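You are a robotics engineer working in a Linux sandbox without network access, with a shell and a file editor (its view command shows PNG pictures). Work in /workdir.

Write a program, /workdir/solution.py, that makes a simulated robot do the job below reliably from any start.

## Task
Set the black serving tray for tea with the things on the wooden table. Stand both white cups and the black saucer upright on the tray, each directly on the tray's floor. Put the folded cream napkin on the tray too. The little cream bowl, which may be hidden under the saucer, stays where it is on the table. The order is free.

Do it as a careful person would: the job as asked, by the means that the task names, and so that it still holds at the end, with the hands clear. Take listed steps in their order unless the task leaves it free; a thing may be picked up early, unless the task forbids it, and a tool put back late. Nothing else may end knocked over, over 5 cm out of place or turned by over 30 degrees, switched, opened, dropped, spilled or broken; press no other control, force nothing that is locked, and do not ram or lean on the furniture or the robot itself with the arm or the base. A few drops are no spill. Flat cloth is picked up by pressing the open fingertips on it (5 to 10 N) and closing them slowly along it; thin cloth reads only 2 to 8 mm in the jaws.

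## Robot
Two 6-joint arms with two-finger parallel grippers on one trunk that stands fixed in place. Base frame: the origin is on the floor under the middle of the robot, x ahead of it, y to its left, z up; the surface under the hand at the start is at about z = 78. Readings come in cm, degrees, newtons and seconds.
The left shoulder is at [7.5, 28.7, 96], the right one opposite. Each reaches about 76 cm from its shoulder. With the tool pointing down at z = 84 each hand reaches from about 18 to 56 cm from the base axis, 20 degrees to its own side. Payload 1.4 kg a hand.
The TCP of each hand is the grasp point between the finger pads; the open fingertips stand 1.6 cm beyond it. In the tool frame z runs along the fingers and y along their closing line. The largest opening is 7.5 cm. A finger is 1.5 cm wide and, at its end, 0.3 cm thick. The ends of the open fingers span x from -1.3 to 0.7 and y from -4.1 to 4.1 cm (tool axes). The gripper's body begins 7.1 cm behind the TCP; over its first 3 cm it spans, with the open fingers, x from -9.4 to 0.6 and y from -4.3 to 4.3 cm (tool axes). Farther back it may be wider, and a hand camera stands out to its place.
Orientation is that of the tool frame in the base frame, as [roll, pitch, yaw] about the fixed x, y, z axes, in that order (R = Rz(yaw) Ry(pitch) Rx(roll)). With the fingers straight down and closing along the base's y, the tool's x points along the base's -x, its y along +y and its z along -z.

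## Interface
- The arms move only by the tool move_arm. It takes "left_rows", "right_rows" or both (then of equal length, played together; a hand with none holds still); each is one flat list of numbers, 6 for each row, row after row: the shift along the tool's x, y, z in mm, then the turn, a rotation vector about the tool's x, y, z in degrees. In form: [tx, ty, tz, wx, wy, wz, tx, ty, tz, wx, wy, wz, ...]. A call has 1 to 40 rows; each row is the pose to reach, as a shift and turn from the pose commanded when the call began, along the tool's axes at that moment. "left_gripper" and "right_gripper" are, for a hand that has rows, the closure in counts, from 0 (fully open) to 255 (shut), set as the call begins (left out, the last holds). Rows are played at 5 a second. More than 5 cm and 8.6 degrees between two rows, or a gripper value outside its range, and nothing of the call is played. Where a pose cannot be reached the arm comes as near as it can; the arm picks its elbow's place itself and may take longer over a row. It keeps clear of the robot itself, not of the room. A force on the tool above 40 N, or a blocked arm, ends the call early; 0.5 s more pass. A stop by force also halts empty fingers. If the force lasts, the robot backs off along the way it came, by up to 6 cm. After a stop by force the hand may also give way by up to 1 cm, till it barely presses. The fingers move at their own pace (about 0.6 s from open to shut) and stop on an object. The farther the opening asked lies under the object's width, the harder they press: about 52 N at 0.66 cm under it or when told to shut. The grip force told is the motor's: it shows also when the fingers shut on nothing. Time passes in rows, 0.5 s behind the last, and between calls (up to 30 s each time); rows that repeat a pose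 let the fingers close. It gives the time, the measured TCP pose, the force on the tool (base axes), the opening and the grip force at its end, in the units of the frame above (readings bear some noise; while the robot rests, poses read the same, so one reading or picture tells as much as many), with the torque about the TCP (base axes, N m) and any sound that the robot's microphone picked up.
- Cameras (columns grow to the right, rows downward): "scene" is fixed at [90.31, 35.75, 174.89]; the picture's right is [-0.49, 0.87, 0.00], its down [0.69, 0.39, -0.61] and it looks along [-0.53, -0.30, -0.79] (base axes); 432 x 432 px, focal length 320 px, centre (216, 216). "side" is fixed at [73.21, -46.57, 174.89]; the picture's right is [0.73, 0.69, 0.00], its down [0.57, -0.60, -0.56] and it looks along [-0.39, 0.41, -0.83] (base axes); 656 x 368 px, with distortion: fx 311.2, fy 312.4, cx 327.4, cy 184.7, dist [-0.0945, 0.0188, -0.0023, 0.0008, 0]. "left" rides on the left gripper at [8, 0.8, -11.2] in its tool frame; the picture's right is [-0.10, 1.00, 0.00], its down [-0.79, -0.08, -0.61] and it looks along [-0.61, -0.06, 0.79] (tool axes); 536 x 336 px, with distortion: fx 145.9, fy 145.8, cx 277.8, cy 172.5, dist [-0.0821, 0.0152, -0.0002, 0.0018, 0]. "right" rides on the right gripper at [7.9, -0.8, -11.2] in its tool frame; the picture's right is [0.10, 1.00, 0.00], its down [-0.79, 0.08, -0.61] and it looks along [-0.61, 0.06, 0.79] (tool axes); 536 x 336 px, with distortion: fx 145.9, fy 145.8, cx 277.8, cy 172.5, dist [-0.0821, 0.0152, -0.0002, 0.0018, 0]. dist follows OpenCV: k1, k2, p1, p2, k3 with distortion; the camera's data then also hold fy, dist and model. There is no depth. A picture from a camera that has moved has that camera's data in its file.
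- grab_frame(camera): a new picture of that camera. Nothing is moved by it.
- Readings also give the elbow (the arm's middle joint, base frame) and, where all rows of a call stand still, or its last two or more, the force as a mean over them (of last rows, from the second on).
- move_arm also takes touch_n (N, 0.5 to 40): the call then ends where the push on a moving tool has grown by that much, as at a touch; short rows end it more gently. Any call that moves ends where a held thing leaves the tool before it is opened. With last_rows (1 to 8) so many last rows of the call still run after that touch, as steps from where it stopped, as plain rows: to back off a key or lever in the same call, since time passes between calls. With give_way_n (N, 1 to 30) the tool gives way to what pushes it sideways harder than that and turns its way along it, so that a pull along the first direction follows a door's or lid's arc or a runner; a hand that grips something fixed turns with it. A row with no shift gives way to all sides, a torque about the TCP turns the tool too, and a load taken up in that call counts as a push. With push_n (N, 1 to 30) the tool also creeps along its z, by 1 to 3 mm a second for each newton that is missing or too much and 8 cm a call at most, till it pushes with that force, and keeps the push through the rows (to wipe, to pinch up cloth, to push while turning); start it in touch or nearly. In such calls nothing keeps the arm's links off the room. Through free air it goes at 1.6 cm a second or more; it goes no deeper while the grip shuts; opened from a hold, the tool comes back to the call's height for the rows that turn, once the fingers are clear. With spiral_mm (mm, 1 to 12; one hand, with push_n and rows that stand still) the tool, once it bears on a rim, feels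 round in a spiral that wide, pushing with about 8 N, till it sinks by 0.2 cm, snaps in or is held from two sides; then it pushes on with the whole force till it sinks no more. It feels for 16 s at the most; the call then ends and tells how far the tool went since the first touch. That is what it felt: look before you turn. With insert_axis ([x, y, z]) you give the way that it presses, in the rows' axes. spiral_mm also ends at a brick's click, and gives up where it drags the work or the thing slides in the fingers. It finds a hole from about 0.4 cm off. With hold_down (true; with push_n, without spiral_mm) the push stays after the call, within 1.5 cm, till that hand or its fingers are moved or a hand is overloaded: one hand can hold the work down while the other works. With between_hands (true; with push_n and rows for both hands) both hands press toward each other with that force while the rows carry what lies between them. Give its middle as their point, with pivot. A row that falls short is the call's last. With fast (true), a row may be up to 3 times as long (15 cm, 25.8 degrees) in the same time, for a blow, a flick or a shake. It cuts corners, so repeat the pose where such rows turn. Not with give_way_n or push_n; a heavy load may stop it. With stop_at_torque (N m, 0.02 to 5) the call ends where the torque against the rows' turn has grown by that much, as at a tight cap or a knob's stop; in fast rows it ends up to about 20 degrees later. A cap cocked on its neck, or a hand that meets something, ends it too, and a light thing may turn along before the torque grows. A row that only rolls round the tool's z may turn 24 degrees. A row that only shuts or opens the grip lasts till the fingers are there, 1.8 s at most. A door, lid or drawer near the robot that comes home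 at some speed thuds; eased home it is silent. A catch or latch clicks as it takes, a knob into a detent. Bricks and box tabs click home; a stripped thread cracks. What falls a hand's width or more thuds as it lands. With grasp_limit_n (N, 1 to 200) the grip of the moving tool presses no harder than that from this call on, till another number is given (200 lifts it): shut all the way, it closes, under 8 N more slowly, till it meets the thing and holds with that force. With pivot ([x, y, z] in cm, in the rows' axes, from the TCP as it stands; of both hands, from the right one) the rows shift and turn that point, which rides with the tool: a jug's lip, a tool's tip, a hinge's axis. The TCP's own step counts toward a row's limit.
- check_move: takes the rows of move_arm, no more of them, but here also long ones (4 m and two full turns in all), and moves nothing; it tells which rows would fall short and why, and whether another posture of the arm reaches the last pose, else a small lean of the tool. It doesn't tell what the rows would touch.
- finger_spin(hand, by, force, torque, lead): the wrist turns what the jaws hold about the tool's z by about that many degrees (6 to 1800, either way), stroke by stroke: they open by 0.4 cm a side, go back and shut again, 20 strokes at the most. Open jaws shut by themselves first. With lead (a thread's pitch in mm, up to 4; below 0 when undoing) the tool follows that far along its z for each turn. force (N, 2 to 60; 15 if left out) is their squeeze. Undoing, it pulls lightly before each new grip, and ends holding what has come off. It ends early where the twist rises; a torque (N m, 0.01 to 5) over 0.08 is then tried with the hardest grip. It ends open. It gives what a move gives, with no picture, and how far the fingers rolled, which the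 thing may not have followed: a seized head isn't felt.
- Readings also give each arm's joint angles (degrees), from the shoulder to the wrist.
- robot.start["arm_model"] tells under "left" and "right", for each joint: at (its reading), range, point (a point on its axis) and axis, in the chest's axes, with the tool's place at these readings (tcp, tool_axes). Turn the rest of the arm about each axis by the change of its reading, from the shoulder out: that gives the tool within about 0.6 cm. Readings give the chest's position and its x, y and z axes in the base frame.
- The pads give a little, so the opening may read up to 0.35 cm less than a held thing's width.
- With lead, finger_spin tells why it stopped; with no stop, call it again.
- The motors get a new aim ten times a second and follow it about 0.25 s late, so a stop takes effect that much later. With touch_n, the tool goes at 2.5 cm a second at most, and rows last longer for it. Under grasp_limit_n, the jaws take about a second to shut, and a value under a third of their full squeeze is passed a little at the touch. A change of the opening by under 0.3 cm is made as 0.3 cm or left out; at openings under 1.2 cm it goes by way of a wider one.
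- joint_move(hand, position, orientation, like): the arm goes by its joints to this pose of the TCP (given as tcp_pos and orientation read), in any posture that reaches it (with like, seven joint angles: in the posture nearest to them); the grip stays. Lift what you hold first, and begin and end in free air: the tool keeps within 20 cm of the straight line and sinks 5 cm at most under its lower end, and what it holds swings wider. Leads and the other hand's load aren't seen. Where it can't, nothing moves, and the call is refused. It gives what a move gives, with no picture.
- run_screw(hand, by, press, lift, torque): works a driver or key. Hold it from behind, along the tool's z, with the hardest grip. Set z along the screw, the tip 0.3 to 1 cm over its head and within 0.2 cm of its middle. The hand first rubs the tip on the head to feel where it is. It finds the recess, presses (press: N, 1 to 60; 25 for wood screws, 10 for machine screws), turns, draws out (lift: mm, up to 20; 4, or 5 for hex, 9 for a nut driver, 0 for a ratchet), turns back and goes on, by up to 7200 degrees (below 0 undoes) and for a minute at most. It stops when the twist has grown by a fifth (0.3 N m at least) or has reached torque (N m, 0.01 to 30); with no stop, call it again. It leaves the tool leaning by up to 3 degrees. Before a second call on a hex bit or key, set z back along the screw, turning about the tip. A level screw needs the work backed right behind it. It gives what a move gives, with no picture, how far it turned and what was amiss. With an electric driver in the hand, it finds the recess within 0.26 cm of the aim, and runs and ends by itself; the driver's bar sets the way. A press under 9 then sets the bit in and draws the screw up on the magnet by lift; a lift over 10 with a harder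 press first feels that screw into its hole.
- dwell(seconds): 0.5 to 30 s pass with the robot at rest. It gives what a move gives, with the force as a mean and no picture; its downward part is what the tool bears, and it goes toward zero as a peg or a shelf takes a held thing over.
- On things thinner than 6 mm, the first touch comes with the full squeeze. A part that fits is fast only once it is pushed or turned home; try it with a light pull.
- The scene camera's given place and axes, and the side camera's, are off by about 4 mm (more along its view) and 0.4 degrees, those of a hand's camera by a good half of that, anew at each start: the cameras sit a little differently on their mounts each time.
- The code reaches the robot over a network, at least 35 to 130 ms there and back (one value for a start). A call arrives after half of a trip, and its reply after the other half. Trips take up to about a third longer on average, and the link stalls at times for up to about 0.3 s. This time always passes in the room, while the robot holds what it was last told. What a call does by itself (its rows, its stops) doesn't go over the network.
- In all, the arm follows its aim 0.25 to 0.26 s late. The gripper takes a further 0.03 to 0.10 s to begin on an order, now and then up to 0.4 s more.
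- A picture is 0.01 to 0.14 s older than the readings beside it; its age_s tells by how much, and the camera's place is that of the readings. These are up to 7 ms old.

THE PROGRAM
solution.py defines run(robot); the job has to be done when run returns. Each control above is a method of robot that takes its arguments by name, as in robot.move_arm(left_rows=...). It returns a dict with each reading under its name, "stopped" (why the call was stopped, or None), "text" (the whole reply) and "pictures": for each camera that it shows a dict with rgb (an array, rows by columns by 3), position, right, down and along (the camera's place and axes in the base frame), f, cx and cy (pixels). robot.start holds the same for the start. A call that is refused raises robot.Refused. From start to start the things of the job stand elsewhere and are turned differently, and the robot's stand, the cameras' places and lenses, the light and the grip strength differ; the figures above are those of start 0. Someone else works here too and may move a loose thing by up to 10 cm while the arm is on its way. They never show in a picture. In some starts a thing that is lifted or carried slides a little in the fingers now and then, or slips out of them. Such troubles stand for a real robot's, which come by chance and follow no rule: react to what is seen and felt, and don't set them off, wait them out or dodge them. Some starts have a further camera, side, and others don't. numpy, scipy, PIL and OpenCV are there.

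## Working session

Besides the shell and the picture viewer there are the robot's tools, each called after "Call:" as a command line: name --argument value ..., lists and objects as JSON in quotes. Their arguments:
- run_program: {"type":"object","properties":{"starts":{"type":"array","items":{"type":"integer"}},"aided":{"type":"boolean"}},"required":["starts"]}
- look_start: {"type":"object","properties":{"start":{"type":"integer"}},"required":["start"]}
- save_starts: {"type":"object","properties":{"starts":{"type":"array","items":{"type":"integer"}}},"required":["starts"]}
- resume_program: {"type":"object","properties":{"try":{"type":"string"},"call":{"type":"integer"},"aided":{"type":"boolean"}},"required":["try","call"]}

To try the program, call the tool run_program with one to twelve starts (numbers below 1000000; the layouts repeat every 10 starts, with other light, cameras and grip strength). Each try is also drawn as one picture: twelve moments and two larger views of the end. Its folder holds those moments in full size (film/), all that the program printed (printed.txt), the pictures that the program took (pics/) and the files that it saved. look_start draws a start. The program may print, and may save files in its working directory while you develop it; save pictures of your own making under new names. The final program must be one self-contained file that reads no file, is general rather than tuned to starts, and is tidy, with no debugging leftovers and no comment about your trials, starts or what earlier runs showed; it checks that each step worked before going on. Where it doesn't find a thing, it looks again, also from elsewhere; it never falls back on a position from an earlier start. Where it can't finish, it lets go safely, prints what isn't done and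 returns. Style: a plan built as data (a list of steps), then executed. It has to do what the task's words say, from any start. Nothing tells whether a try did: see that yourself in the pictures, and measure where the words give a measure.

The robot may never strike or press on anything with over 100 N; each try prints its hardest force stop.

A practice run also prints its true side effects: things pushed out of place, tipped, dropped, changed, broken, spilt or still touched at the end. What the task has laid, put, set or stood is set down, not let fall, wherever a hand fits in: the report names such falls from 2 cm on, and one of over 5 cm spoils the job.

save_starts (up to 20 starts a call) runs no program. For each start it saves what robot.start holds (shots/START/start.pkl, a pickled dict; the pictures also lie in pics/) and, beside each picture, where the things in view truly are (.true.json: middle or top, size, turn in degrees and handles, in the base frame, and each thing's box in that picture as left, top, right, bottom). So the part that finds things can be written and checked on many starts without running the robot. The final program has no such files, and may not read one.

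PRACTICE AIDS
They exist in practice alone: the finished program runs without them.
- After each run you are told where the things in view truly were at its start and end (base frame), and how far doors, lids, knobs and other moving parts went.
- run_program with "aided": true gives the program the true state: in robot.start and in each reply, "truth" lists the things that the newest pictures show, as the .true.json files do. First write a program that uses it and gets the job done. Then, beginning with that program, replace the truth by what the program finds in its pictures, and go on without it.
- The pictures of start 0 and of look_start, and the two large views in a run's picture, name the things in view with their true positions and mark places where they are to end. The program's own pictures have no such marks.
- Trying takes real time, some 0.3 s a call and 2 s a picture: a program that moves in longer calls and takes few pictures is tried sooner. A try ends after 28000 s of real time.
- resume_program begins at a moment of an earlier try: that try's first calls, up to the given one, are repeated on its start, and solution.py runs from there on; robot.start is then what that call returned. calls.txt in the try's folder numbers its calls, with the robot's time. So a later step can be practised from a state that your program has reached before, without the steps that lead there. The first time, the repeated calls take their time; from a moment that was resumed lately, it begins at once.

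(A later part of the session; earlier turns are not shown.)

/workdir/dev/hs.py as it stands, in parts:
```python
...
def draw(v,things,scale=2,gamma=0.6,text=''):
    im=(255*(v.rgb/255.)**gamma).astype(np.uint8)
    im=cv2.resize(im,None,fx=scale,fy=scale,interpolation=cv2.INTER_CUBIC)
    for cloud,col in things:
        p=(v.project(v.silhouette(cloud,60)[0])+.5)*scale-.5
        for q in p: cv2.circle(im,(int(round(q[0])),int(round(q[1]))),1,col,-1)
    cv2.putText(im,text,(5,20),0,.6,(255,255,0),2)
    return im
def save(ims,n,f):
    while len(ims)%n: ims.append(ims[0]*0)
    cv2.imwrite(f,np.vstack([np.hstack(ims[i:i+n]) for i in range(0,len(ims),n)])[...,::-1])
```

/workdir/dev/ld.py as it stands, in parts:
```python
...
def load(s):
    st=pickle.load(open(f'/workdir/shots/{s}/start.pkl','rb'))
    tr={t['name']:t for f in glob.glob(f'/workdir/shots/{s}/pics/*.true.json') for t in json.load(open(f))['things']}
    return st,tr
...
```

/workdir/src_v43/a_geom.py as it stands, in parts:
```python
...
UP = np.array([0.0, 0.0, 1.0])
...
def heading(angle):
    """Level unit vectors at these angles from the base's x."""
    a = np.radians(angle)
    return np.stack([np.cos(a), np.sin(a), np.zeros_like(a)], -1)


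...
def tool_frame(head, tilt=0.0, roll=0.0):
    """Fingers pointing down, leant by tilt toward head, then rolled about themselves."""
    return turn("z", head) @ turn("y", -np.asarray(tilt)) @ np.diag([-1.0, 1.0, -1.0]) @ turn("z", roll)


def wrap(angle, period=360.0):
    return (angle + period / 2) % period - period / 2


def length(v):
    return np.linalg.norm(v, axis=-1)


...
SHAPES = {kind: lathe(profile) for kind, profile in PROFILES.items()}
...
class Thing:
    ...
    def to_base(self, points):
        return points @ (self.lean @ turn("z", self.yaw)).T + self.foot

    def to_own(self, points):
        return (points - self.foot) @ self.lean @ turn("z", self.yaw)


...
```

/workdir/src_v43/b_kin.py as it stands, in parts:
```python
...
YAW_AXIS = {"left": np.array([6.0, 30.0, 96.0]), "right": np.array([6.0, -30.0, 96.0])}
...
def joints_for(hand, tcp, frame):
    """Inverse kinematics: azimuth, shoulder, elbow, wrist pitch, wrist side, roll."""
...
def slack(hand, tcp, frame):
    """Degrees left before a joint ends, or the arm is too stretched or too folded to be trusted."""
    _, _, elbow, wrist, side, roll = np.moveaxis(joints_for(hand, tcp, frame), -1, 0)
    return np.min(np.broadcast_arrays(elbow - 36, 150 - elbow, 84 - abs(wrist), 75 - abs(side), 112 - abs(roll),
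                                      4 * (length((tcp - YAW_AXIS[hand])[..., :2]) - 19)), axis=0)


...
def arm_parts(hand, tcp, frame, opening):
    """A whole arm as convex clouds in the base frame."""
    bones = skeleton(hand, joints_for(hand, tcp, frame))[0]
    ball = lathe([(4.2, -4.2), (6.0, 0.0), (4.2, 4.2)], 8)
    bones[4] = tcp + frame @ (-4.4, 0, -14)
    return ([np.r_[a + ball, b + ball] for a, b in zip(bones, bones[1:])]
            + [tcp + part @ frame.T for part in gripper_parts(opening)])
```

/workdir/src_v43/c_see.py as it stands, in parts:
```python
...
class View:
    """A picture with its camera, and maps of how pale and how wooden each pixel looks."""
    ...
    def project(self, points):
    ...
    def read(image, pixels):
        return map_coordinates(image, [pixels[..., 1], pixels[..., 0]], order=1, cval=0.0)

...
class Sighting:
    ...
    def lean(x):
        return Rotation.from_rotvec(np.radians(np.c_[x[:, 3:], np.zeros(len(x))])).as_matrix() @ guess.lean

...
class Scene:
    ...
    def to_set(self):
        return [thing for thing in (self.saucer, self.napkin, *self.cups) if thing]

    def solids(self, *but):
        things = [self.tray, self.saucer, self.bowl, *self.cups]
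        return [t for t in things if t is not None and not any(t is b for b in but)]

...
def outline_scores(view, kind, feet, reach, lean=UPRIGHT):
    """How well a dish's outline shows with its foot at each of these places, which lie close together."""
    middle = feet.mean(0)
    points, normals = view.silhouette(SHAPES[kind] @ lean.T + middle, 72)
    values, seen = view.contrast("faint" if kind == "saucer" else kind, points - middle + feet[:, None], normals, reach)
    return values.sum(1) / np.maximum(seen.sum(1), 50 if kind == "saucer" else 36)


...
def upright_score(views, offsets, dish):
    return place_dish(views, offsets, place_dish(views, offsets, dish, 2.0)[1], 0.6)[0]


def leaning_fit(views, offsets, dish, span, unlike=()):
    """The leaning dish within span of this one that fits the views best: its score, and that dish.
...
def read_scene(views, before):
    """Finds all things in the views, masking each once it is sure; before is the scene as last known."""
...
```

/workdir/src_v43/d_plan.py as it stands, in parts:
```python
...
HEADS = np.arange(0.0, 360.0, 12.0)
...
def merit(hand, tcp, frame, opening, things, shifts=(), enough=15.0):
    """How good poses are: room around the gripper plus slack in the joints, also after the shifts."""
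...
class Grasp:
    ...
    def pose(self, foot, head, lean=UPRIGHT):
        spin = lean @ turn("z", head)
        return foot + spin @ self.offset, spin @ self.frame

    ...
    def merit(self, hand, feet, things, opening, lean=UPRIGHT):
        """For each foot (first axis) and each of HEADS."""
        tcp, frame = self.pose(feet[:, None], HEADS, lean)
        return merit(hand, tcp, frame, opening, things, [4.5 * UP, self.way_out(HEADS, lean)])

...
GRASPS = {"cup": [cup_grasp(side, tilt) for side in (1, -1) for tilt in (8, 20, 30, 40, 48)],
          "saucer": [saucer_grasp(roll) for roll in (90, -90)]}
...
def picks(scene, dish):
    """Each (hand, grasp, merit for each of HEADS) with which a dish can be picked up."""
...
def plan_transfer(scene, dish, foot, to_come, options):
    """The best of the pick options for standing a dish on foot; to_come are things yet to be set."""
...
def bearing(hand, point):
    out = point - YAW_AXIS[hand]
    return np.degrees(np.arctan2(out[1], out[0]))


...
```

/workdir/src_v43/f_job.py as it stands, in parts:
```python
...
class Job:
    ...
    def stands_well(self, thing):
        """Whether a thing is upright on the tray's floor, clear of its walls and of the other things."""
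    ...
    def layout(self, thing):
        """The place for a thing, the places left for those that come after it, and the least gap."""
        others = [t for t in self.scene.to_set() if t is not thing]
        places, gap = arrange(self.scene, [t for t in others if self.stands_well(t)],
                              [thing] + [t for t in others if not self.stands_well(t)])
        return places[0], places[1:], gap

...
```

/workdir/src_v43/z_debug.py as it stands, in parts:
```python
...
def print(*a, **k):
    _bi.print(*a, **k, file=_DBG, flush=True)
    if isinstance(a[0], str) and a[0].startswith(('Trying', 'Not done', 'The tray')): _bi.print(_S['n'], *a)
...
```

Call:
run_program --starts '[400,401,402,403,404,405,406,407,408,409]'

```text
start 400: the program ran to its end; ended at 318 s after 122 calls; force stops 0; side effects: none; picture: runs/044_start400/film.png
truly, at the start (base frame, cm): saucer middle [53.0, -30.0, 82.1], turned -90.0 degrees; tray top [44.5, 11.0, 78.3], turned -11.0 degrees; small cup middle [42.1, 47.3, 81.1], turned 54.0 degrees; large cup middle [32.7, -29.5, 81.4], turned 135.0 degrees; napkin middle [72.9, -23.9, 78.2], its own corners [[71.5, -12.8, 78.1], [72.8, -13.4, 78.4], [71.4, -13.3, 78.2], [73.6, -12.9, 78.2]], 27% lying open; serving tray middle [44.5, 11.0, 79.2], turned -11.0 degrees; tasting bowl middle [53.0, -30.0, 79.5], turned -90.0 degrees
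truly, at the end (base frame, cm): saucer middle [52.9, 14.3, 79.4], turned -20.0 degrees; tray top [44.5, 11.0, 78.3], turned -11.0 degrees; small cup middle [37.5, 19.8, 81.4], turned 56.0 degrees; large cup middle [53.3, 1.7, 81.7], turned 154.0 degrees; napkin middle [37.2, 5.4, 78.9], its own corners [[26.1, 3.0, 78.4], [27.6, 2.3, 78.7], [27.8, 1.3, 78.4], [27.4, 3.4, 78.5]], 24% lying open; teaspoon middle [21.5, 71.5, 86.7], turned -4.0 degrees; teaspoon middle [22.0, 76.2, 86.7], turned 3.0 degrees; tasting bowl middle [53.0, -30.0, 79.5], turned -90.0 degrees
The tray is set.

start 401: the program ran to its end; ended at 276 s after 115 calls; force stops 0; side effects: none; picture: runs/044_start401/film.png
truly, at the start (base frame, cm): saucer middle [48.0, -40.0, 82.1], turned -90.0 degrees; tray top [37.9, -3.9, 78.3], turned -88.0 degrees; small cup middle [44.5, 30.2, 81.1], turned 136.0 degrees; large cup middle [28.0, -46.1, 81.4], turned 123.0 degrees; napkin middle [67.9, -33.9, 78.2], its own corners [[66.5, -22.8, 78.1], [67.8, -23.4, 78.4], [66.4, -23.3, 78.2], [68.6, -22.9, 78.2]], 27% lying open; serving tray middle [37.9, -3.9, 79.2], turned -88.0 degrees; tasting bowl middle [48.0, -40.0, 79.5], turned -90.0 degrees
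truly, at the end (base frame, cm): saucer middle [44.3, -11.3, 79.4], turned -75.0 degrees; tray top [37.9, -3.9, 78.3], turned -88.0 degrees; small cup middle [42.1, 6.0, 81.4], turned 148.0 degrees; large cup middle [29.0, -13.2, 81.7], turned 126.0 degrees; napkin middle [30.3, 1.3, 78.8], its own corners [[24.6, 10.1, 78.4], [26.9, 10.2, 78.7], [25.2, 9.9, 78.5], [26.5, 10.8, 78.5]], 23% lying open; teaspoon middle [16.5, 61.5, 86.7], turned -4.0 degrees; teaspoon middle [17.0, 66.2, 86.7], turned 3.0 degrees; tasting bowl middle [48.0, -40.0, 79.5], turned -89.0 degrees; sugar bowl lid middle [49.5, 63.5, 93.6], turned -90.0 degrees; sugar bowl middle [49.5, 63.5, 89.2], turned -90.0 degrees; tea box middle [17.0, 79.0, 125.9], turned -1.0 degrees
Trying to stand the second cup on the tray: the hand does not see the cup where it was.
The tray is set.

start 402: the program ran to its end; ended at 278 s after 110 calls; force stops 0; side effects: none; picture: runs/044_start402/film.png
truly, at the start (base frame, cm): saucer middle [48.0, -40.0, 82.1], turned -90.0 degrees; tray top [47.1, -0.5, 78.3], turned 14.0 degrees; small cup middle [48.3, 26.9, 81.1], turned 13.0 degrees; large cup middle [32.7, -42.9, 81.4], turned 74.0 degrees; napkin middle [67.9, -33.9, 78.2], its own corners [[66.5, -22.7, 78.1], [67.8, -23.4, 78.4], [66.4, -23.3, 78.2], [68.6, -22.9, 78.2]], 27% lying open; serving tray middle [47.1, -0.5, 79.2], turned 14.0 degrees; tasting bowl middle [48.0, -40.0, 79.5], turned -90.0 degrees
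truly, at the end (base frame, cm): saucer middle [56.1, -3.2, 79.4], turned -54.0 degrees; tray top [47.1, -0.5, 78.3], turned 14.0 degrees; small cup middle [56.2, 9.2, 81.4], turned -53.0 degrees; large cup middle [41.5, -7.2, 81.7], turned 78.0 degrees; napkin middle [39.6, 4.5, 78.7], its own corners [[32.1, -3.6, 78.4], [33.0, -3.1, 78.7], [33.3, -3.7, 78.4], [31.6, -2.8, 78.4]], 25% lying open; teaspoon middle [16.5, 61.5, 86.7], turned -4.0 degrees; teaspoon middle [17.0, 66.2, 86.7], turned 3.0 degrees; tasting bowl middle [48.0, -40.0, 79.5], turned -90.0 degrees; sugar bowl lid middle [49.5, 63.5, 93.6], turned -90.0 degrees; sugar bowl middle [49.5, 63.5, 89.2], turned -90.0 degrees; tea box middle [17.0, 79.0, 125.9], turned -1.0 degrees
The tray is set.

start 403: the program ran to its end; ended at 314 s after 121 calls; force stops 0; side effects: none; picture: runs/044_start403/film.png
truly, at the start (base frame, cm): saucer middle [53.0, -40.0, 82.1], turned -90.0 degrees; tray top [50.5, -3.7, 78.3], turned 1.0 degrees; small cup middle [43.0, 26.1, 81.1], turned -143.0 degrees; large cup middle [28.3, -32.3, 81.4], turned 7.0 degrees; napkin middle [72.9, -33.9, 78.2], its own corners [[71.5, -22.8, 78.1], [72.8, -23.4, 78.4], [71.4, -23.3, 78.2], [73.6, -22.9, 78.2]], 27% lying open; serving tray middle [50.5, -3.7, 79.2], turned 1.0 degrees; tasting bowl middle [53.0, -40.0, 79.5], turned -90.0 degrees
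truly, at the end (base frame, cm): saucer middle [58.5, -8.8, 79.4], turned -65.0 degrees; tray top [50.5, -3.7, 78.3], turned 1.0 degrees; small cup middle [57.9, 5.4, 81.4], turned 135.0 degrees; large cup middle [42.6, -10.6, 81.7], turned 32.0 degrees; napkin middle [44.9, 2.3, 79.0], its own corners [[37.1, -4.3, 78.4], [36.6, -2.5, 78.7], [37.5, -3.7, 78.5], [36.5, -2.6, 78.5]], 20% lying open; teaspoon middle [21.5, 61.5, 86.7], turned -4.0 degrees; teaspoon middle [22.0, 66.2, 86.7], turned 3.0 degrees; tasting bowl middle [53.0, -40.0, 79.5], turned -90.0 degrees; sugar bowl lid middle [54.5, 63.5, 93.6], turned -90.0 degrees; sugar bowl middle [54.5, 63.5, 89.2], turned -90.0 degrees; tea box middle [22.0, 79.0, 125.9], turned -1.0 degrees
The tray is set.

start 404: the program ran to its end; ended at 344 s after 135 calls; force stops 0; side effects: none; picture: runs/044_start404/film.png
truly, at the start (base frame, cm): saucer middle [53.0, -35.0, 82.1], turned -90.0 degrees; tray top [40.4, 6.2, 78.3], turned 175.0 degrees; small cup middle [58.3, 33.3, 81.1], turned -147.0 degrees; large cup middle [32.7, -26.4, 81.4], turned -37.0 degrees; napkin middle [72.9, -28.9, 78.2], its own corners [[71.5, -17.8, 78.1], [72.8, -18.4, 78.4], [71.4, -18.3, 78.2], [73.6, -17.9, 78.2]], 27% lying open; serving tray middle [40.4, 6.2, 79.2], turned 175.0 degrees; tasting bowl middle [53.0, -35.0, 79.5], turned -90.0 degrees
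truly, at the end (base frame, cm): saucer middle [47.7, 0.5, 79.4], turned -40.0 degrees; tray top [40.4, 6.2, 78.3], turned 175.0 degrees; small cup middle [52.4, 11.7, 81.4], turned -108.0 degrees; large cup middle [32.0, -0.5, 81.7], turned -43.0 degrees; napkin middle [35.0, 13.6, 78.8], its own corners [[25.3, 8.8, 78.4], [26.3, 8.0, 78.5], [26.7, 7.3, 78.4], [25.3, 10.4, 78.5]], 25% lying open; teaspoon middle [21.5, 66.5, 86.7], turned -4.0 degrees; teaspoon middle [22.0, 71.2, 86.7], turned 3.0 degrees; tasting bowl middle [53.0, -35.0, 79.5], turned -89.0 degrees; sugar bowl lid middle [54.5, 68.5, 93.6], turned -90.0 degrees; sugar bowl middle [54.5, 68.5, 89.2], turned -90.0 degrees
Trying to lay the napkin on the tray: the right arm fell short.
The tray is set.

start 405: the program ran to its end; ended at 295 s after 119 calls; force stops 0; side effects: none; picture: runs/044_start405/film.png
truly, at the start (base frame, cm): saucer middle [53.0, -40.0, 82.1], turned -90.0 degrees; tray top [52.8, -5.1, 78.3], turned -174.0 degrees; small cup middle [52.3, 26.6, 81.1], turned 104.0 degrees; large cup middle [33.0, -31.4, 81.4], turned -108.0 degrees; napkin middle [72.9, -33.9, 78.2], its own corners [[71.5, -22.8, 78.1], [72.8, -23.4, 78.4], [71.4, -23.3, 78.2], [73.6, -22.9, 78.2]], 27% lying open; serving tray middle [52.8, -5.1, 79.2], turned -174.0 degrees; tasting bowl middle [53.0, -40.0, 79.5], turned -90.0 degrees
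truly, at the end (base frame, cm): saucer middle [60.8, -9.8, 79.4], turned -42.0 degrees; tray top [52.8, -5.1, 78.3], turned -174.0 degrees; small cup middle [62.8, 4.6, 81.4], turned 43.0 degrees; large cup middle [43.7, -13.3, 81.7], turned -106.0 degrees; napkin middle [44.1, 1.9, 78.7], its own corners [[35.3, -4.6, 78.4], [35.0, -2.9, 79.0], [35.5, -4.0, 78.7], [34.6, -2.8, 79.2]], 26% lying open; teaspoon middle [21.5, 61.5, 86.7], turned -4.0 degrees; teaspoon middle [22.0, 66.2, 86.7], turned 3.0 degrees; sugar bowl lid middle [54.5, 63.5, 93.6], turned -90.0 degrees; tasting bowl middle [53.0, -40.0, 79.5], turned -89.0 degrees; sugar bowl middle [54.5, 63.5, 89.2], turned -90.0 degrees
Trying to stand the second cup on the tray: the hand does not see the cup where it was.
The tray is set.

start 406: the program ran to its end; ended at 307 s after 122 calls; force stops 0; side effects: none; picture: runs/044_start406/film.png
truly, at the start (base frame, cm): saucer middle [53.0, -35.0, 82.1], turned -90.0 degrees; tray top [56.3, 3.6, 78.3], turned 176.0 degrees; small cup middle [38.8, 31.5, 81.1], turned -83.0 degrees; large cup middle [32.9, -28.6, 81.4], turned 158.0 degrees; napkin middle [72.9, -28.9, 78.2], its own corners [[71.5, -17.8, 78.1], [72.8, -18.4, 78.4], [71.4, -18.3, 78.2], [73.6, -17.9, 78.2]], 27% lying open; serving tray middle [56.3, 3.6, 79.2], turned 176.0 degrees; tasting bowl middle [53.0, -35.0, 79.5], turned -90.0 degrees
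truly, at the end (base frame, cm): saucer middle [66.3, 7.5, 79.4], turned -106.0 degrees; tray top [56.3, 3.6, 78.3], turned 176.0 degrees; small cup middle [49.0, 9.4, 81.4], turned -64.0 degrees; large cup middle [65.6, -3.9, 81.7], turned 114.0 degrees; napkin middle [50.8, -2.5, 78.7], its own corners [[40.5, -6.2, 78.4], [41.3, -6.9, 78.5], [41.6, -7.8, 78.4], [40.6, -4.9, 78.5]], 26% lying open; teaspoon middle [21.5, 66.5, 86.7], turned -4.0 degrees; teaspoon middle [22.0, 71.2, 86.7], turned 3.0 degrees; tasting bowl middle [53.0, -35.0, 79.5], turned -90.0 degrees; sugar bowl lid middle [54.5, 68.5, 93.6], turned -90.0 degrees; sugar bowl middle [54.5, 68.5, 89.2], turned -90.0 degrees
The tray is set.

start 407: the program ran to its end; ended at 291 s after 110 calls; force stops 0; side effects: none; picture: runs/044_start407/film.png
truly, at the start (base frame, cm): saucer middle [53.0, -40.0, 82.1], turned -90.0 degrees; tray top [41.9, -5.4, 78.3], turned -95.0 degrees; small cup middle [43.8, 27.2, 81.1], turned -82.0 degrees; large cup middle [34.2, -36.4, 81.4], turned -27.0 degrees; napkin middle [72.9, -33.9, 78.2], its own corners [[71.5, -22.8, 78.1], [72.8, -23.4, 78.4], [71.4, -23.3, 78.2], [73.6, -22.9, 78.2]], 27% lying open; serving tray middle [41.9, -5.4, 79.2], turned -95.0 degrees; tasting bowl middle [53.0, -40.0, 79.5], turned -90.0 degrees
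truly, at the end (base frame, cm): saucer middle [47.7, 0.3, 79.4], turned -77.0 degrees; tray top [41.9, -5.4, 78.3], turned -95.0 degrees; small cup middle [34.9, 5.6, 81.4], turned -134.0 degrees; large cup middle [35.8, -5.0, 81.7], turned -32.0 degrees; napkin middle [40.4, -16.2, 78.6], its own corners [[31.1, -22.2, 78.7], [30.6, -19.8, 78.7], [31.4, -21.4, 78.6], [30.3, -20.2, 78.5]], 27% lying open; teaspoon middle [21.5, 61.5, 86.7], turned -4.0 degrees; teaspoon middle [22.0, 66.2, 86.7], turned 3.0 degrees; tasting bowl middle [53.0, -40.0, 79.5], turned -91.0 degrees; sugar bowl lid middle [54.5, 63.5, 93.6], turned -90.0 degrees; sugar bowl middle [54.5, 63.5, 89.2], turned -90.0 degrees
The tray is set.

start 408: the program ran to its end; ended at 304 s after 114 calls; force stops 0; side effects: none; picture: runs/044_start408/film.png
truly, at the start (base frame, cm): saucer middle [53.0, -40.0, 82.1], turned -90.0 degrees; tray top [58.2, -3.8, 78.3], turned -9.0 degrees; small cup middle [43.3, 36.6, 81.1], turned -170.0 degrees; large cup middle [36.5, -38.0, 81.4], turned 60.0 degrees; napkin middle [72.9, -33.9, 78.2], its own corners [[71.5, -22.8, 78.1], [72.8, -23.4, 78.4], [71.4, -23.3, 78.2], [73.6, -22.9, 78.2]], 27% lying open; serving tray middle [58.2, -3.8, 79.2], turned -9.0 degrees; tasting bowl middle [53.0, -40.0, 79.5], turned -90.0 degrees
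truly, at the end (base frame, cm): saucer middle [67.5, 0.4, 79.4], turned -117.0 degrees; tray top [58.2, -3.8, 78.3], turned -9.0 degrees; small cup middle [48.3, 4.4, 81.4], turned -167.0 degrees; large cup middle [67.4, -12.3, 81.7], turned 43.0 degrees; napkin middle [50.5, -10.3, 78.6], its own corners [[40.5, -15.0, 78.6], [40.7, -13.7, 78.7], [40.7, -14.5, 78.6], [39.9, -13.0, 78.5]], 26% lying open; teaspoon middle [21.5, 61.5, 86.7], turned -4.0 degrees; teaspoon middle [22.0, 66.2, 86.7], turned 3.0 degrees; tasting bowl middle [53.0, -40.0, 79.5], turned -90.0 degrees; sugar bowl lid middle [54.5, 63.5, 93.6], turned -90.0 degrees; sugar bowl middle [54.5, 63.5, 89.2], turned -90.0 degrees; tea box middle [22.0, 79.0, 125.9], turned -1.0 degrees
Trying to stand the second cup on the tray: the hand does not see the cup where it was.
The tray is set.

start 409: the program ran to its end; ended at 291 s after 113 calls; force stops 0; side effects: none; picture: runs/044_start409/film.png
truly, at the start (base frame, cm): saucer middle [53.0, -35.0, 82.1], turned -90.0 degrees; tray top [44.6, 0.8, 78.3], turned -82.0 degrees; small cup middle [39.5, 41.7, 81.1], turned 90.0 degrees; large cup middle [27.2, -41.5, 81.4], turned 138.0 degrees; napkin middle [72.9, -28.9, 78.2], its own corners [[71.5, -17.8, 78.1], [72.8, -18.4, 78.4], [71.4, -18.3, 78.2], [73.6, -17.9, 78.2]], 27% lying open; serving tray middle [44.6, 0.8, 79.2], turned -82.0 degrees; tasting bowl middle [53.0, -35.0, 79.5], turned -90.0 degrees
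truly, at the end (base frame, cm): saucer middle [50.3, -2.8, 79.4], turned -71.0 degrees; tray top [44.6, 0.8, 78.3], turned -82.0 degrees; small cup middle [48.7, 13.0, 81.4], turned 62.0 degrees; large cup middle [23.1, -40.6, 81.4], turned 144.0 degrees; napkin middle [35.7, 5.5, 78.6], its own corners [[29.2, 14.3, 78.4], [30.0, 14.3, 78.7], [29.1, 13.8, 78.5], [30.9, 15.2, 78.5]], 26% lying open; teaspoon middle [21.5, 66.5, 86.7], turned -4.0 degrees; teaspoon middle [22.0, 71.2, 86.7], turned 3.0 degrees; tasting bowl middle [53.0, -35.0, 79.5], turned -89.0 degrees; sugar bowl lid middle [54.5, 68.5, 93.6], turned -90.0 degrees; sugar bowl middle [54.5, 68.5, 89.2], turned -90.0 degrees
Trying to stand the first cup on the tray: the right arm stopped: stopped in row 6 (right hand): the held thing left the tool; the commanded pose is now the measured one.
Trying to stand the second cup on the tray: no way to bring the cup to its place.
Trying to stand the second cup on the tray: no way to bring the cup to its place.
Trying to stand the second cup on the tray: no way to bring the cup to its place.
Trying to stand the second cup on the tray: no way to bring the cup to its place.
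Trying to stand the second cup on the tray: no way to bring the cup to its place.
Trying to stand the second cup on the tray: no way to bring the cup to its place.
Trying to stand the second cup on the tray: no way to bring the cup to its place.
Not done: stand the second cup on the tray.
```

View /workdir/runs/044_start409/film.png

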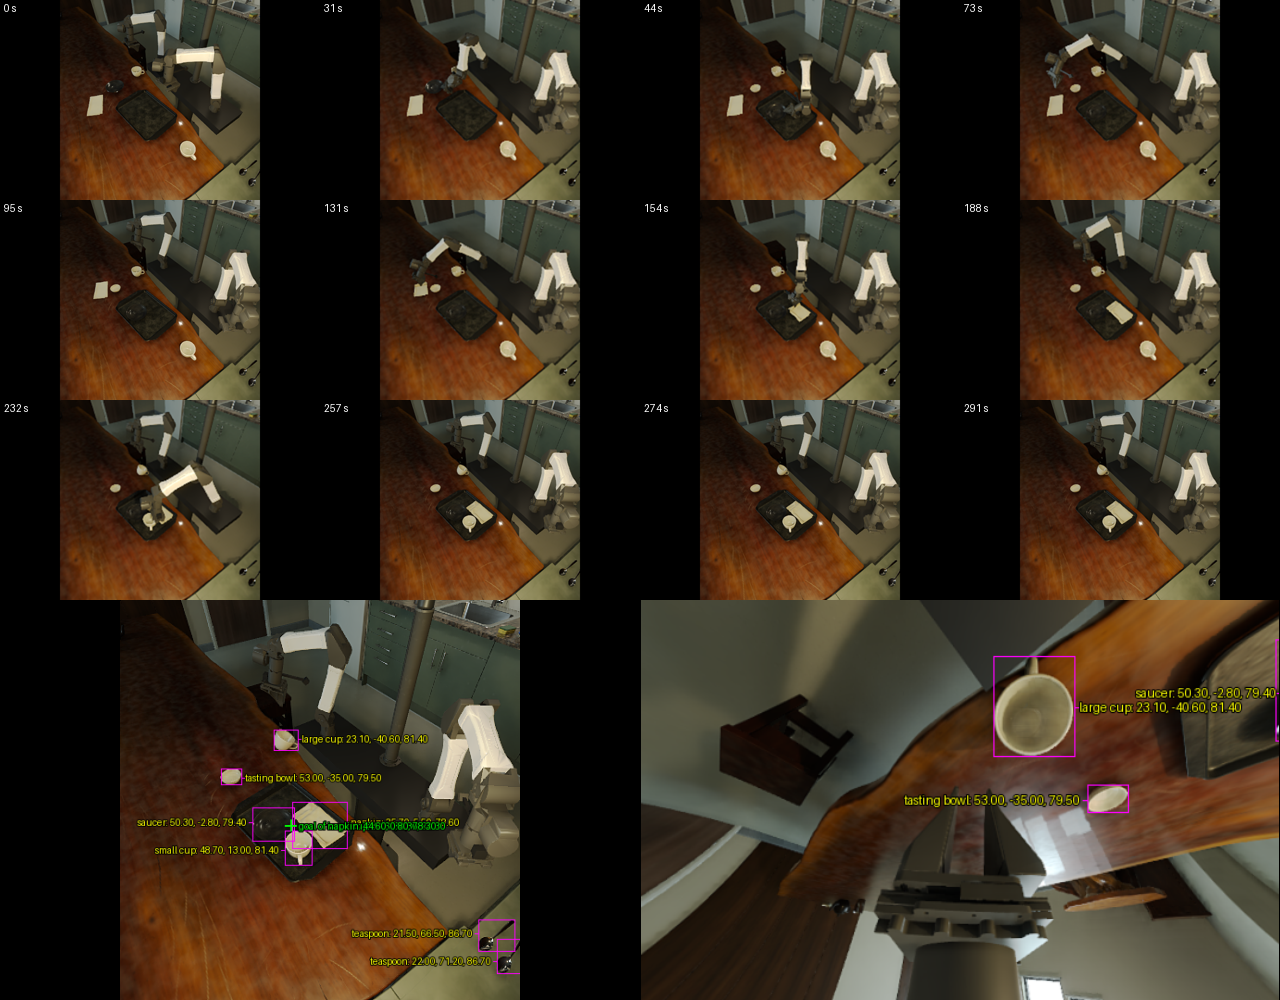

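```bash
cd /workdir; ls runs/044_start409 runs/044_start409/pics | head -80; sed -n 55,115p runs/044_start409/calls.txt | cut -c1-170
```

```text
runs/044_start409:
calls.txt
film
film.png
pics
printed.txt
solution.py

runs/044_start409/pics:
000_left.json
000_left.png
000_right.json
000_right.png
000_scene.json
000_scene.png
000_side.json
000_side.png
004_scene.json
004_scene.png
005_side.json
005_side.png
008_right.json
008_right.png
010_right.json
010_right.png
018_scene.json
018_scene.png
019_side.json
019_side.png
029_scene.json
029_scene.png
030_side.json
030_side.png
034_right.json
034_right.png
044_scene.json
044_scene.png
045_side.json
045_side.png
049_right.json
049_right.png
051_right.json
051_right.png
069_scene.json
069_scene.png
070_side.json
070_side.png
071_right.json
071_right.png
087_scene.json
087_scene.png
088_side.json
088_side.png
091_right.json
091_right.png
093_right.json
093_right.png
101_scene.json
101_scene.png
102_side.json
102_side.png
105_left.json
105_left.png
107_left.json
107_left.png
113_scene.json
113_scene.png
114_side.json
114_side.png
122_scene.json
122_scene.png
123_side.json
123_side.png
124_scene.json
124_scene.png
125_side.json
125_side.png
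126_scene.json
126_scene.png
127_side.json
55 146.6 s grab_frame
56 153.7 s move_arm
57 155.0 s move_arm
58 156.8 s move_arm
59 158.2 s move_arm
60 159.5 s move_arm
61 161.3 s move_arm
62 162.6 s move_arm
63 164.0 s move_arm
64 165.8 s move_arm
65 168.1 s move_arm
66 169.7 s move_arm
67 176.1 s move_arm
68 176.2 s grab_frame
69 176.2 s grab_frame
70 188.0 s move_arm
71 188.1 s grab_frame
72 189.5 s move_arm
73 189.6 s grab_frame
74 192.2 s move_arm
75 195.8 s move_arm
76 198.2 s move_arm
77 199.8 s move_arm
78 201.1 s move_arm
79 206.7 s move_arm
80 206.8 s grab_frame
81 206.8 s grab_frame
82 219.4 s move_arm
83 219.5 s grab_frame
84 221.1 s move_arm
85 221.2 s grab_frame
86 223.2 s move_arm
87 226.8 s move_arm
88 228.6 s move_arm
89 232.4 s move_arm
90 232.4 s grab_frame
91 232.5 s grab_frame
92 235.2 s move_arm
93 238.2 s move_arm
94 240.1 s move_arm
95 242.5 s move_arm
96 243.9 s move_arm
97 249.9 s move_arm
98 249.9 s grab_frame
99 250.0 s grab_frame
100 256.8 s grab_frame
101 256.9 s grab_frame
102 262.2 s grab_frame
103 262.3 s grab_frame
104 267.6 s grab_frame
105 267.7 s grab_frame
106 273.5 s grab_frame
107 273.6 s grab_frame
108 279.7 s grab_frame
109 279.8 s grab_frame
110 285.3 s grab_frame
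111 285.4 s grab_frame
112 290.9 s grab_frame
113 290.9 s grab_frame
```

```bash
cd /workdir; cat dev/hs.py; ls runs/044_start409/pics | tail -8; cat runs/044_start409/pics/136_scene.json 2>/dev/null| head -c 700
```

```text
exec(open('/workdir/dev/ld.py').read())
def true_of(truth,name):
    t=truth.get(name)
    if not t or 'centre' not in t: return None
    if name=='napkin': return np.r_[np.mean(t['corners'],0)[:2],78],0,0
    p=np.array(t['centre'],float)
    if 'cup' in name: p=p-1.35*heading(t['yaw'])
    if t['tilt']==0: p[2]=t['foot_top_z'][0]
    else: p[2]-=t['size'][2]/2
    return p,t['yaw'],t['tilt']
def cases(runs,kind):
    out=[]
    for r in runs:
        L=pickle.load(open(f'{r}/log.pkl','rb')); pic=None; mv={}
        for e in L:
            if e[0]=='move': mv=e[2]
            if e[0]=='pic': pic=e
            if e[0]=='dish' and e[2]==kind:
                h=pic[2]
                tcp,fr=pose_of(mv,h)
                names=['saucer'] if kind=='saucer' else ['large cup','small cup']
                ts=[t for t in (true_of(pic[4],n) for n in names) if t]
                t=min(ts,key=lambda t:length(t[0]-e[3]))
                out.append(dict(run=r.split('/')[-1],n=e[1],pic=pic[3],hand=h,tcp=tcp,frame=fr,width=mv[h+'_width'],guess=e[3],found=e[4],true=t[0],yaw=t[1],tilt=t[2],truth=pic[4]))
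    return out
def view_of(c): return View(c['pic'],arm_parts(c['hand'],c['tcp'],c['frame'],c['width'])[-5:-1])
def draw(v,things,scale=2,gamma=0.6,text=''):
    im=(255*(v.rgb/255.)**gamma).astype(np.uint8)
    im=cv2.resize(im,None,fx=scale,fy=scale,interpolation=cv2.INTER_CUBIC)
    for cloud,col in things:
        p=(v.project(v.silhouette(cloud,60)[0])+.5)*scale-.5
        for q in p: cv2.circle(im,(int(round(q[0])),int(round(q[1]))),1,col,-1)
    cv2.putText(im,text,(5,20),0,.6,(255,255,0),2)
    return im
def save(ims,n,f):
    while len(ims)%n: ims.append(ims[0]*0)
    cv2.imwrite(f,np.vstack([np.hstack(ims[i:i+n]) for i in range(0,len(ims),n)])[...,::-1])
134_scene.json
134_scene.png
135_side.json
135_side.png
136_scene.json
136_scene.png
137_side.json
137_side.png
{"position": [72.17, 60.3, 166.82], "right": [-0.8236, 0.5672, 0.0], "down": [0.427, 0.6201, -0.6581], "along": [-0.3733, -0.542, -0.7529], "f": 312.2, "cx": 216.0, "cy": 216.0, "age_s": 0.03}
```

```bash
cd /workdir; export OMP_NUM_THREADS=1 OPENBLAS_NUM_THREADS=1; cat dev/ld.py; cat > /tmp/r409.py <<'EOF'
exec(open('/workdir/dev/hs.py').read())
import json
from PIL import Image
def pic(r,n):
    d=json.load(open(f'{r}/pics/{n}.json')); d['rgb']=np.array(Image.open(f'{r}/pics/{n}.png').convert('RGB')); return d
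r='/workdir/runs/044_start409'
vs=[View(pic(r,n)) for n in ('136_scene','137_side')]
sc=read_scene(vs,Scene())
for t in sc.to_set(): print(t.kind,t.foot.round(1),t.yaw)
cup=min(sc.cups,key=lambda c:c.foot[1])
print('dist',length((cup.foot-YAW_AXIS['right'])[:2]), bearing('right',cup.foot))
print([(h,g.offset.round(1),g.cost,v.max().round(1),HEADS[v.argmax()]) for h,g,v in picks(sc,cup)])
for g in GRASPS['cup'][:2]+GRASPS['cup'][5:7]:
    tcp,fr=g.pose(cup.foot,HEADS)
    s=np.min([slack('right',tcp+d*UP,fr) for d in (0,5)],0)
    j=joints_for('right',tcp,fr)
    fh=np.abs(wrap(HEADS + 90 * np.sign(g.offset[1]) - cup.yaw))
    print(g.offset.round(1))
    for i in np.argsort(-s)[:7]: print('   ',HEADS[i],'slack %.0f'%s[i],'r %.1f'%length((tcp[i]-YAW_AXIS['right'])[:2]),j[i].round(0),'handle',fh[i])
pickle.dump([(t.kind,t.foot,t.yaw,t.half) for t in [sc.tray,sc.bowl]+sc.to_set()],open('/tmp/sc409.pkl','wb'))
EOF
python3 /tmp/r409.py
```

```text
import pickle, json, glob, sys, time
import numpy as np
np.set_printoptions(precision=2,suppress=True,linewidth=170)
for _f in sorted(glob.glob('/workdir/src/[a-y]_*.py')): exec(compile(open(_f).read(),_f,'exec'))
def load(s):
    st=pickle.load(open(f'/workdir/shots/{s}/start.pkl','rb'))
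    tr={t['name']:t for f in glob.glob(f'/workdir/shots/{s}/pics/*.true.json') for t in json.load(open(f))['things']}
    return st,tr
def pose_of(st,h): return np.array(st[h+'_tcp_pos']),Rotation.from_euler('xyz',st[h+'_orientation'],degrees=True).as_matrix()
def balls_of(st): return [c for h in('left','right') for c in arm_parts(h,*pose_of(st,h),st[h+'_width'])]
def true_things(tr):
    o={}
    o['tray']=Thing('tray',np.r_[tr['serving tray']['centre'][:2],78],tr['serving tray']['yaw'])
    o['saucer']=Thing('saucer',np.r_[tr['saucer']['centre'][:2],tr['saucer']['foot_top_z'][0]])
    if 'tasting bowl' in tr: o['bowl']=Thing('bowl',np.r_[tr['tasting bowl']['centre'][:2],78])
    for n in('large cup','small cup'):
        t=tr[n]; o[n]=Thing('cup',np.r_[t['centre'][:2],t['foot_top_z'][0]]-1.35*heading(t['yaw']),t['yaw'])
    c=np.array(tr['napkin']['corners'])[:,:2]; (x,y),(a,b),ang=cv2.minAreaRect(c.astype(np.float32))
    o['napkin']=Thing('napkin',np.r_[c.mean(0),78],(ang if a>b else ang+90))
    return o
saucer [50.4 -2.7 78.3] 0.0
napkin [35.8  5.7 78.3] 97.26813004137405
cup [48.2 11.9 78.3] 65.0
cup [ 23.7 -41.5  78. ] 130.0
dist 21.085672969057 -33.05698545280594
[('right', array([-0.3,  4.3,  5.1]), 0.0, np.float64(4.0), np.float64(228.0)), ('right', array([-0.3,  4.3,  5. ]), 0.0, np.float64(4.0), np.float64(240.0)), ('right', array([-0.3,  4.3,  5. ]), 0.16000000000000003, np.float64(3.8), np.float64(252.0)), ('right', array([-0.2,  4.3,  4.9]), 0.6400000000000001, np.float64(3.4), np.float64(252.0)), ('right', array([-0.2,  4.3,  4.9]), 1.2544000000000002, np.float64(2.5), np.float64(264.0)), ('right', array([-0.3, -4.3,  5.1]), 0.0, np.float64(4.0), np.float64(0.0)), ('right', array([-0.3, -4.3,  5. ]), 0.0, np.float64(4.0), np.float64(24.0)), ('right', array([-0.3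, -4.3,  5. ]), 0.16000000000000003, np.float64(3.8), np.float64(36.0)), ('right', array([-0.2, -4.3,  4.9]), 0.6400000000000001, np.float64(3.4), np.float64(36.0)), ('right', array([-0.2, -4.3,  4.9]), 1.2544000000000002, np.float64(2.7), np.float64(36.0))]
[-0.3  4.3  5.1]
    240.0 slack 22 r 25.3 [-36.  11. 128.  45.  -8.  84.] handle 160.0
    252.0 slack 22 r 25.2 [-33.  10. 128.  44.  -9.  74.] handle 148.0
    264.0 slack 21 r 24.8 [-31.  10. 129.  42.  -9.  65.] handle 136.0
    276.0 slack 20 r 24.4 [-28.   9. 130.  41.  -9.  55.] handle 124.0
    228.0 slack 19 r 25.3 [-39.  10. 129.  47.  -8.  93.] handle 172.0
    288.0 slack 18 r 23.8 [-26.   8. 132.  39.  -9.  46.] handle 112.0
    300.0 slack 16 r 23.1 [-23.   6. 134.  37.  -9.  36.] handle 100.0
[-0.3  4.3  5. ]
    240.0 slack 20 r 25.3 [-28.  11. 128.  47. -20.  92.] handle 160.0
    252.0 slack 20 r 25.2 [-26.   9. 130.  43. -20.  82.] handle 148.0
    264.0 slack 17 r 24.8 [-24.   7. 133.  39. -21.  71.] handle 136.0
    276.0 slack 14 r 24.4 [-21.   4. 136.  35. -20.  61.] handle 124.0
    288.0 slack 11 r 23.8 [-19.   1. 139.  31. -19.  50.] handle 112.0
    228.0 slack 11 r 25.3 [-31.  12. 127.  50. -19. 101.] handle 172.0
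    300.0 slack 8 r 23.1 [-18.  -2. 142.  28. -17.  39.] handle 100.0
[-0.3 -4.3  5.1]
    48.0 slack 22 r 25.3 [-31.  11. 128.  45.   9. -79.] handle 172.0
    60.0 slack 22 r 25.4 [-29.  10. 128.  46.   8. -89.] handle 160.0
    36.0 slack 21 r 25.0 [-34.  10. 129.  43.   9. -70.] handle 176.0
    24.0 slack 21 r 24.6 [-37.  10. 129.  41.   9. -60.] handle 164.0
    12.0 slack 19 r 24.1 [-39.   8. 131.  40.   9. -51.] handle 152.0
    0.0 slack 17 r 23.5 [-42.   7. 133.  38.   9. -41.] handle 140.0
    348.0 slack 15 r 22.7 [-44.   5. 135.  36.   8. -31.] handle 128.0
[-0.3 -4.3  5. ]
    48.0 slack 21 r 25.3 [-39.  10. 129.  45.  20. -87.] handle 172.0
    36.0 slack 19 r 25.0 [-41.   8. 131.  41.  21. -77.] handle 176.0
    24.0 slack 16 r 24.6 [-44.   5. 134.  37.  20. -66.] handle 164.0
    60.0 slack 15 r 25.4 [-36.  11. 127.  49.  19. -97.] handle 160.0
    12.0 slack 13 r 24.1 [-46.   3. 137.  33.  19. -56.] handle 152.0
    0.0 slack 9 r 23.5 [-47.  -0. 141.  29.  18. -45.] handle 140.0
    348.0 slack 6 r 22.7 [-49.  -4. 144.  26.  16. -34.] handle 128.0
```

```bash
cd /workdir; export OMP_NUM_THREADS=1 OPENBLAS_NUM_THREADS=1; cat >> /tmp/r409.py <<'EOF'
print('corners',sc.corners, 'tray', sc.tray.foot, sc.tray.yaw, 'napkin half', sc.napkin.half)
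class J(Job):
    def __init__(s,sc): s.scene=sc; s.tried=[]
j=J(sc)
print([(t.kind,j.stands_well(t)) for t in sc.to_set()])
place,to_come,gap=j.layout(cup); print(place.foot,gap, 'own',sc.tray.to_own(place.foot))
for h,g,v in picks(sc,cup):
    pl=g.merit(h,place.foot[None],sc.solids(cup),2.4)[0]; print(h,g.offset.round(1),pl.max().round(1))
try: print(plan_transfer(sc,cup,place.foot,to_come,picks(sc,cup)))
except NoWay as e: print(e)
EOF
python3 /tmp/r409.py | tail -16
```

```text
corners [] tray [44.6   0.92 78.  ] 98.51520773793555 napkin half [9.89 5.48]
[('saucer', np.True_), ('napkin', np.True_), ('cup', np.True_), ('cup', False)]
[ 38.83 -10.79  78.3 ] 2.4337841035274934 own [-10.72   7.44   0.3 ]
right [-0.3  4.3  5.1] 4.0
right [-0.3  4.3  5. ] 4.0
right [-0.3  4.3  5. ] 4.0
right [-0.2  4.3  4.9] 4.0
right [-0.2  4.3  4.9] 4.0
right [-0.3 -4.3  5.1] 4.0
right [-0.3 -4.3  5. ] 4.0
right [-0.3 -4.3  5. ] 4.0
right [-0.2 -4.3  4.9] 4.0
right [-0.2 -4.3  4.9] 4.0
Transfer(hand='right', grasp=Grasp(kind='cup', frame=array([[-0.99,  0.  ,  0.14],
       [ 0.01,  1.  ,  0.09],
       [-0.14,  0.09, -0.99]]), offset=array([-0.3 , -4.27,  5.06]), back=array([0., 0., 5.]), cost=0.0), pick_head=np.float64(60.0), place_head=np.float64(60.0))
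```

```bash
cd /workdir; export OMP_NUM_THREADS=1 OPENBLAS_NUM_THREADS=1; cat > /tmp/r409b.py <<'EOF'
exec(open('/workdir/dev/hs.py').read())
from PIL import Image
def pic(r,n):
    d=json.load(open(f'{r}/pics/{n}.json')); d['rgb']=np.array(Image.open(f'{r}/pics/{n}.png').convert('RGB')); return d
r='/workdir/runs/044_start409'
def parked():
    out=[]
    for h,az in (('right',-50),('left',50)):
        out+=arm_parts(h,YAW_AXIS[h]+21*heading(az)+2*UP,tool_frame(az,8),2.4)
    return out
sc=Scene(); ims=[]
for n in (87,101,122,124,126):
    vs=[View(pic(r,m),parked()) for m in ('%03d_scene'%n,'%03d_side'%(n+1))]
    before=sc; sc=read_scene(vs,sc)
    print(n,[(t.kind,t.foot.round(1),round(t.yaw),np.degrees(np.arcsin(t.lean[:2,2])).round()) for t in sc.cups])
    cup=min(sc.cups,key=lambda c:c.foot[1])
    if n in(101,122):
        up=Thing('cup',np.array([23.7,-41.5,78]))
        print('  upright',upright_score(vs,sc.offsets,up),'lean',leaning_fit(vs,sc.offsets,up,2.0)[0], 'picks',len(picks(sc,cup)))
        for v,o in zip(vs,sc.offsets):
            print('    per view',upright_score([v],[o],up), outline_scores(v,'cup',(cup.foot+o)[None],1.2,cup.lean))
            im=draw(v,[(cup.to_base(SHAPES['cup'])+o,(255,0,0))],scale=8); m=(v.project(up.foot+3*UP)*8).astype(int)
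            op=cv2.resize(v.open,None,fx=8,fy=8,interpolation=0); im[op<.5]=(im[op<.5]*.6+np.array([0,0,60])).astype(np.uint8)
            ims.append(np.pad(im,((200,200),(200,200),(0,0)))[m[1]:m[1]+400,m[0]:m[0]+400].copy())
save(ims,4,'/workdir/pics/m2.png')
EOF
python3 /tmp/r409b.py
```

```text
87 [('cup', array([ 28.2, -42.5,  78. ]), 135, array([0., 0.])), ('cup', array([39.5, 40.6, 78. ]), 90, array([0., 0.]))]
101 [('cup', array([39.5, 40.6, 78. ]), 90, array([0., 0.])), ('cup', array([ 25.9, -41.5,  79.3]), 140, array([-30.,  10.]))]
  upright 0.6814263822420293 lean 0.8803302504950099 picks 0
    per view 0.721886599332922 [0.77]
    per view 0.6683196182776656 [0.67]
122 [('cup', array([48.2, 11.9, 78.3]), 65, array([0., 0.])), ('cup', array([ 26.1, -41.7,  79.3]), 145, array([-30.,  10.]))]
  upright 0.6814331606082205 lean 0.8822790140079128 picks 0
    per view 0.7219753577891324 [0.76]
    per view 0.6713099250466459 [0.61]
124 [('cup', array([48.2, 11.9, 78.3]), 65, array([0., 0.])), ('cup', array([ 26.1, -41.7,  79.3]), 140, array([-30.,  10.]))]
126 [('cup', array([48.2, 11.9, 78.3]), 65, array([0., 0.])), ('cup', array([ 26.1, -41.7,  79.3]), 145, array([-30.,  10.]))]
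```

View /workdir/pics/m2.png

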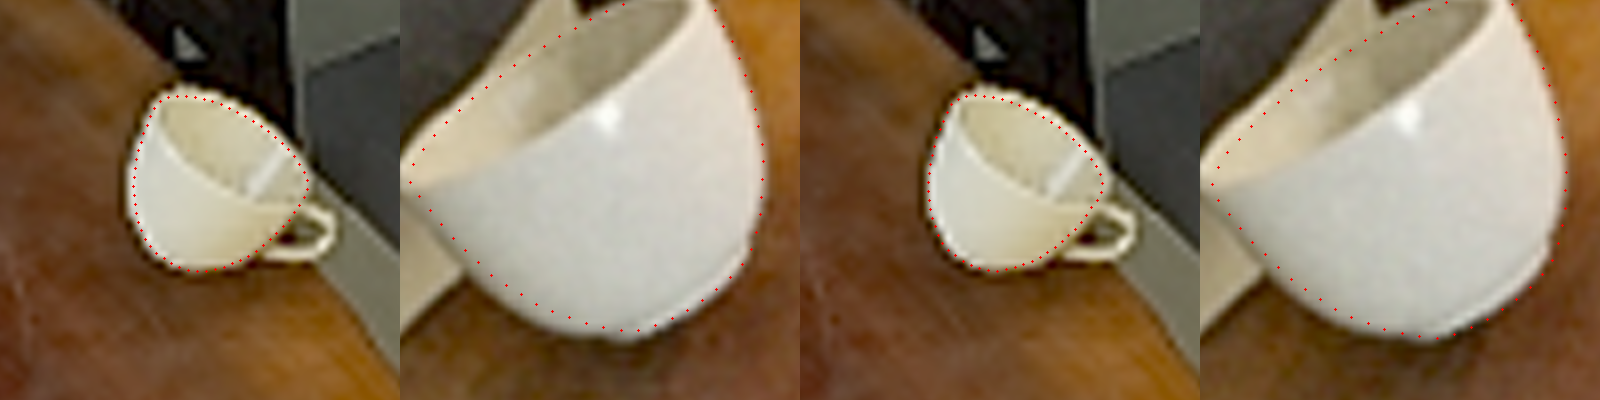

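```bash
cd /workdir; ls runs/044_start409/film; python3 - <<'EOF'
from PIL import Image
import glob
f=sorted(glob.glob('/workdir/runs/044_start409/film/*.png'))
for x in f: print(x, Image.open(x).size)
EOF
grep -l . runs/044_start409/pics/*true* 2>/dev/null | head
```

```text
00_0s.png
01_31s.png
02_44s.png
03_73s.png
04_95s.png
05_131s.png
06_154s.png
07_188s.png
08_232s.png
09_257s.png
10_274s.png
11_291s.png
/workdir/runs/044_start409/film/00_0s.png (640, 400)
/workdir/runs/044_start409/film/01_31s.png (640, 400)
/workdir/runs/044_start409/film/02_44s.png (640, 400)
/workdir/runs/044_start409/film/03_73s.png (640, 400)
/workdir/runs/044_start409/film/04_95s.png (640, 400)
/workdir/runs/044_start409/film/05_131s.png (640, 400)
/workdir/runs/044_start409/film/06_154s.png (640, 400)
/workdir/runs/044_start409/film/07_188s.png (640, 400)
/workdir/runs/044_start409/film/08_232s.png (640, 400)
/workdir/runs/044_start409/film/09_257s.png (640, 400)
/workdir/runs/044_start409/film/10_274s.png (640, 400)
/workdir/runs/044_start409/film/11_291s.png (640, 400)
```

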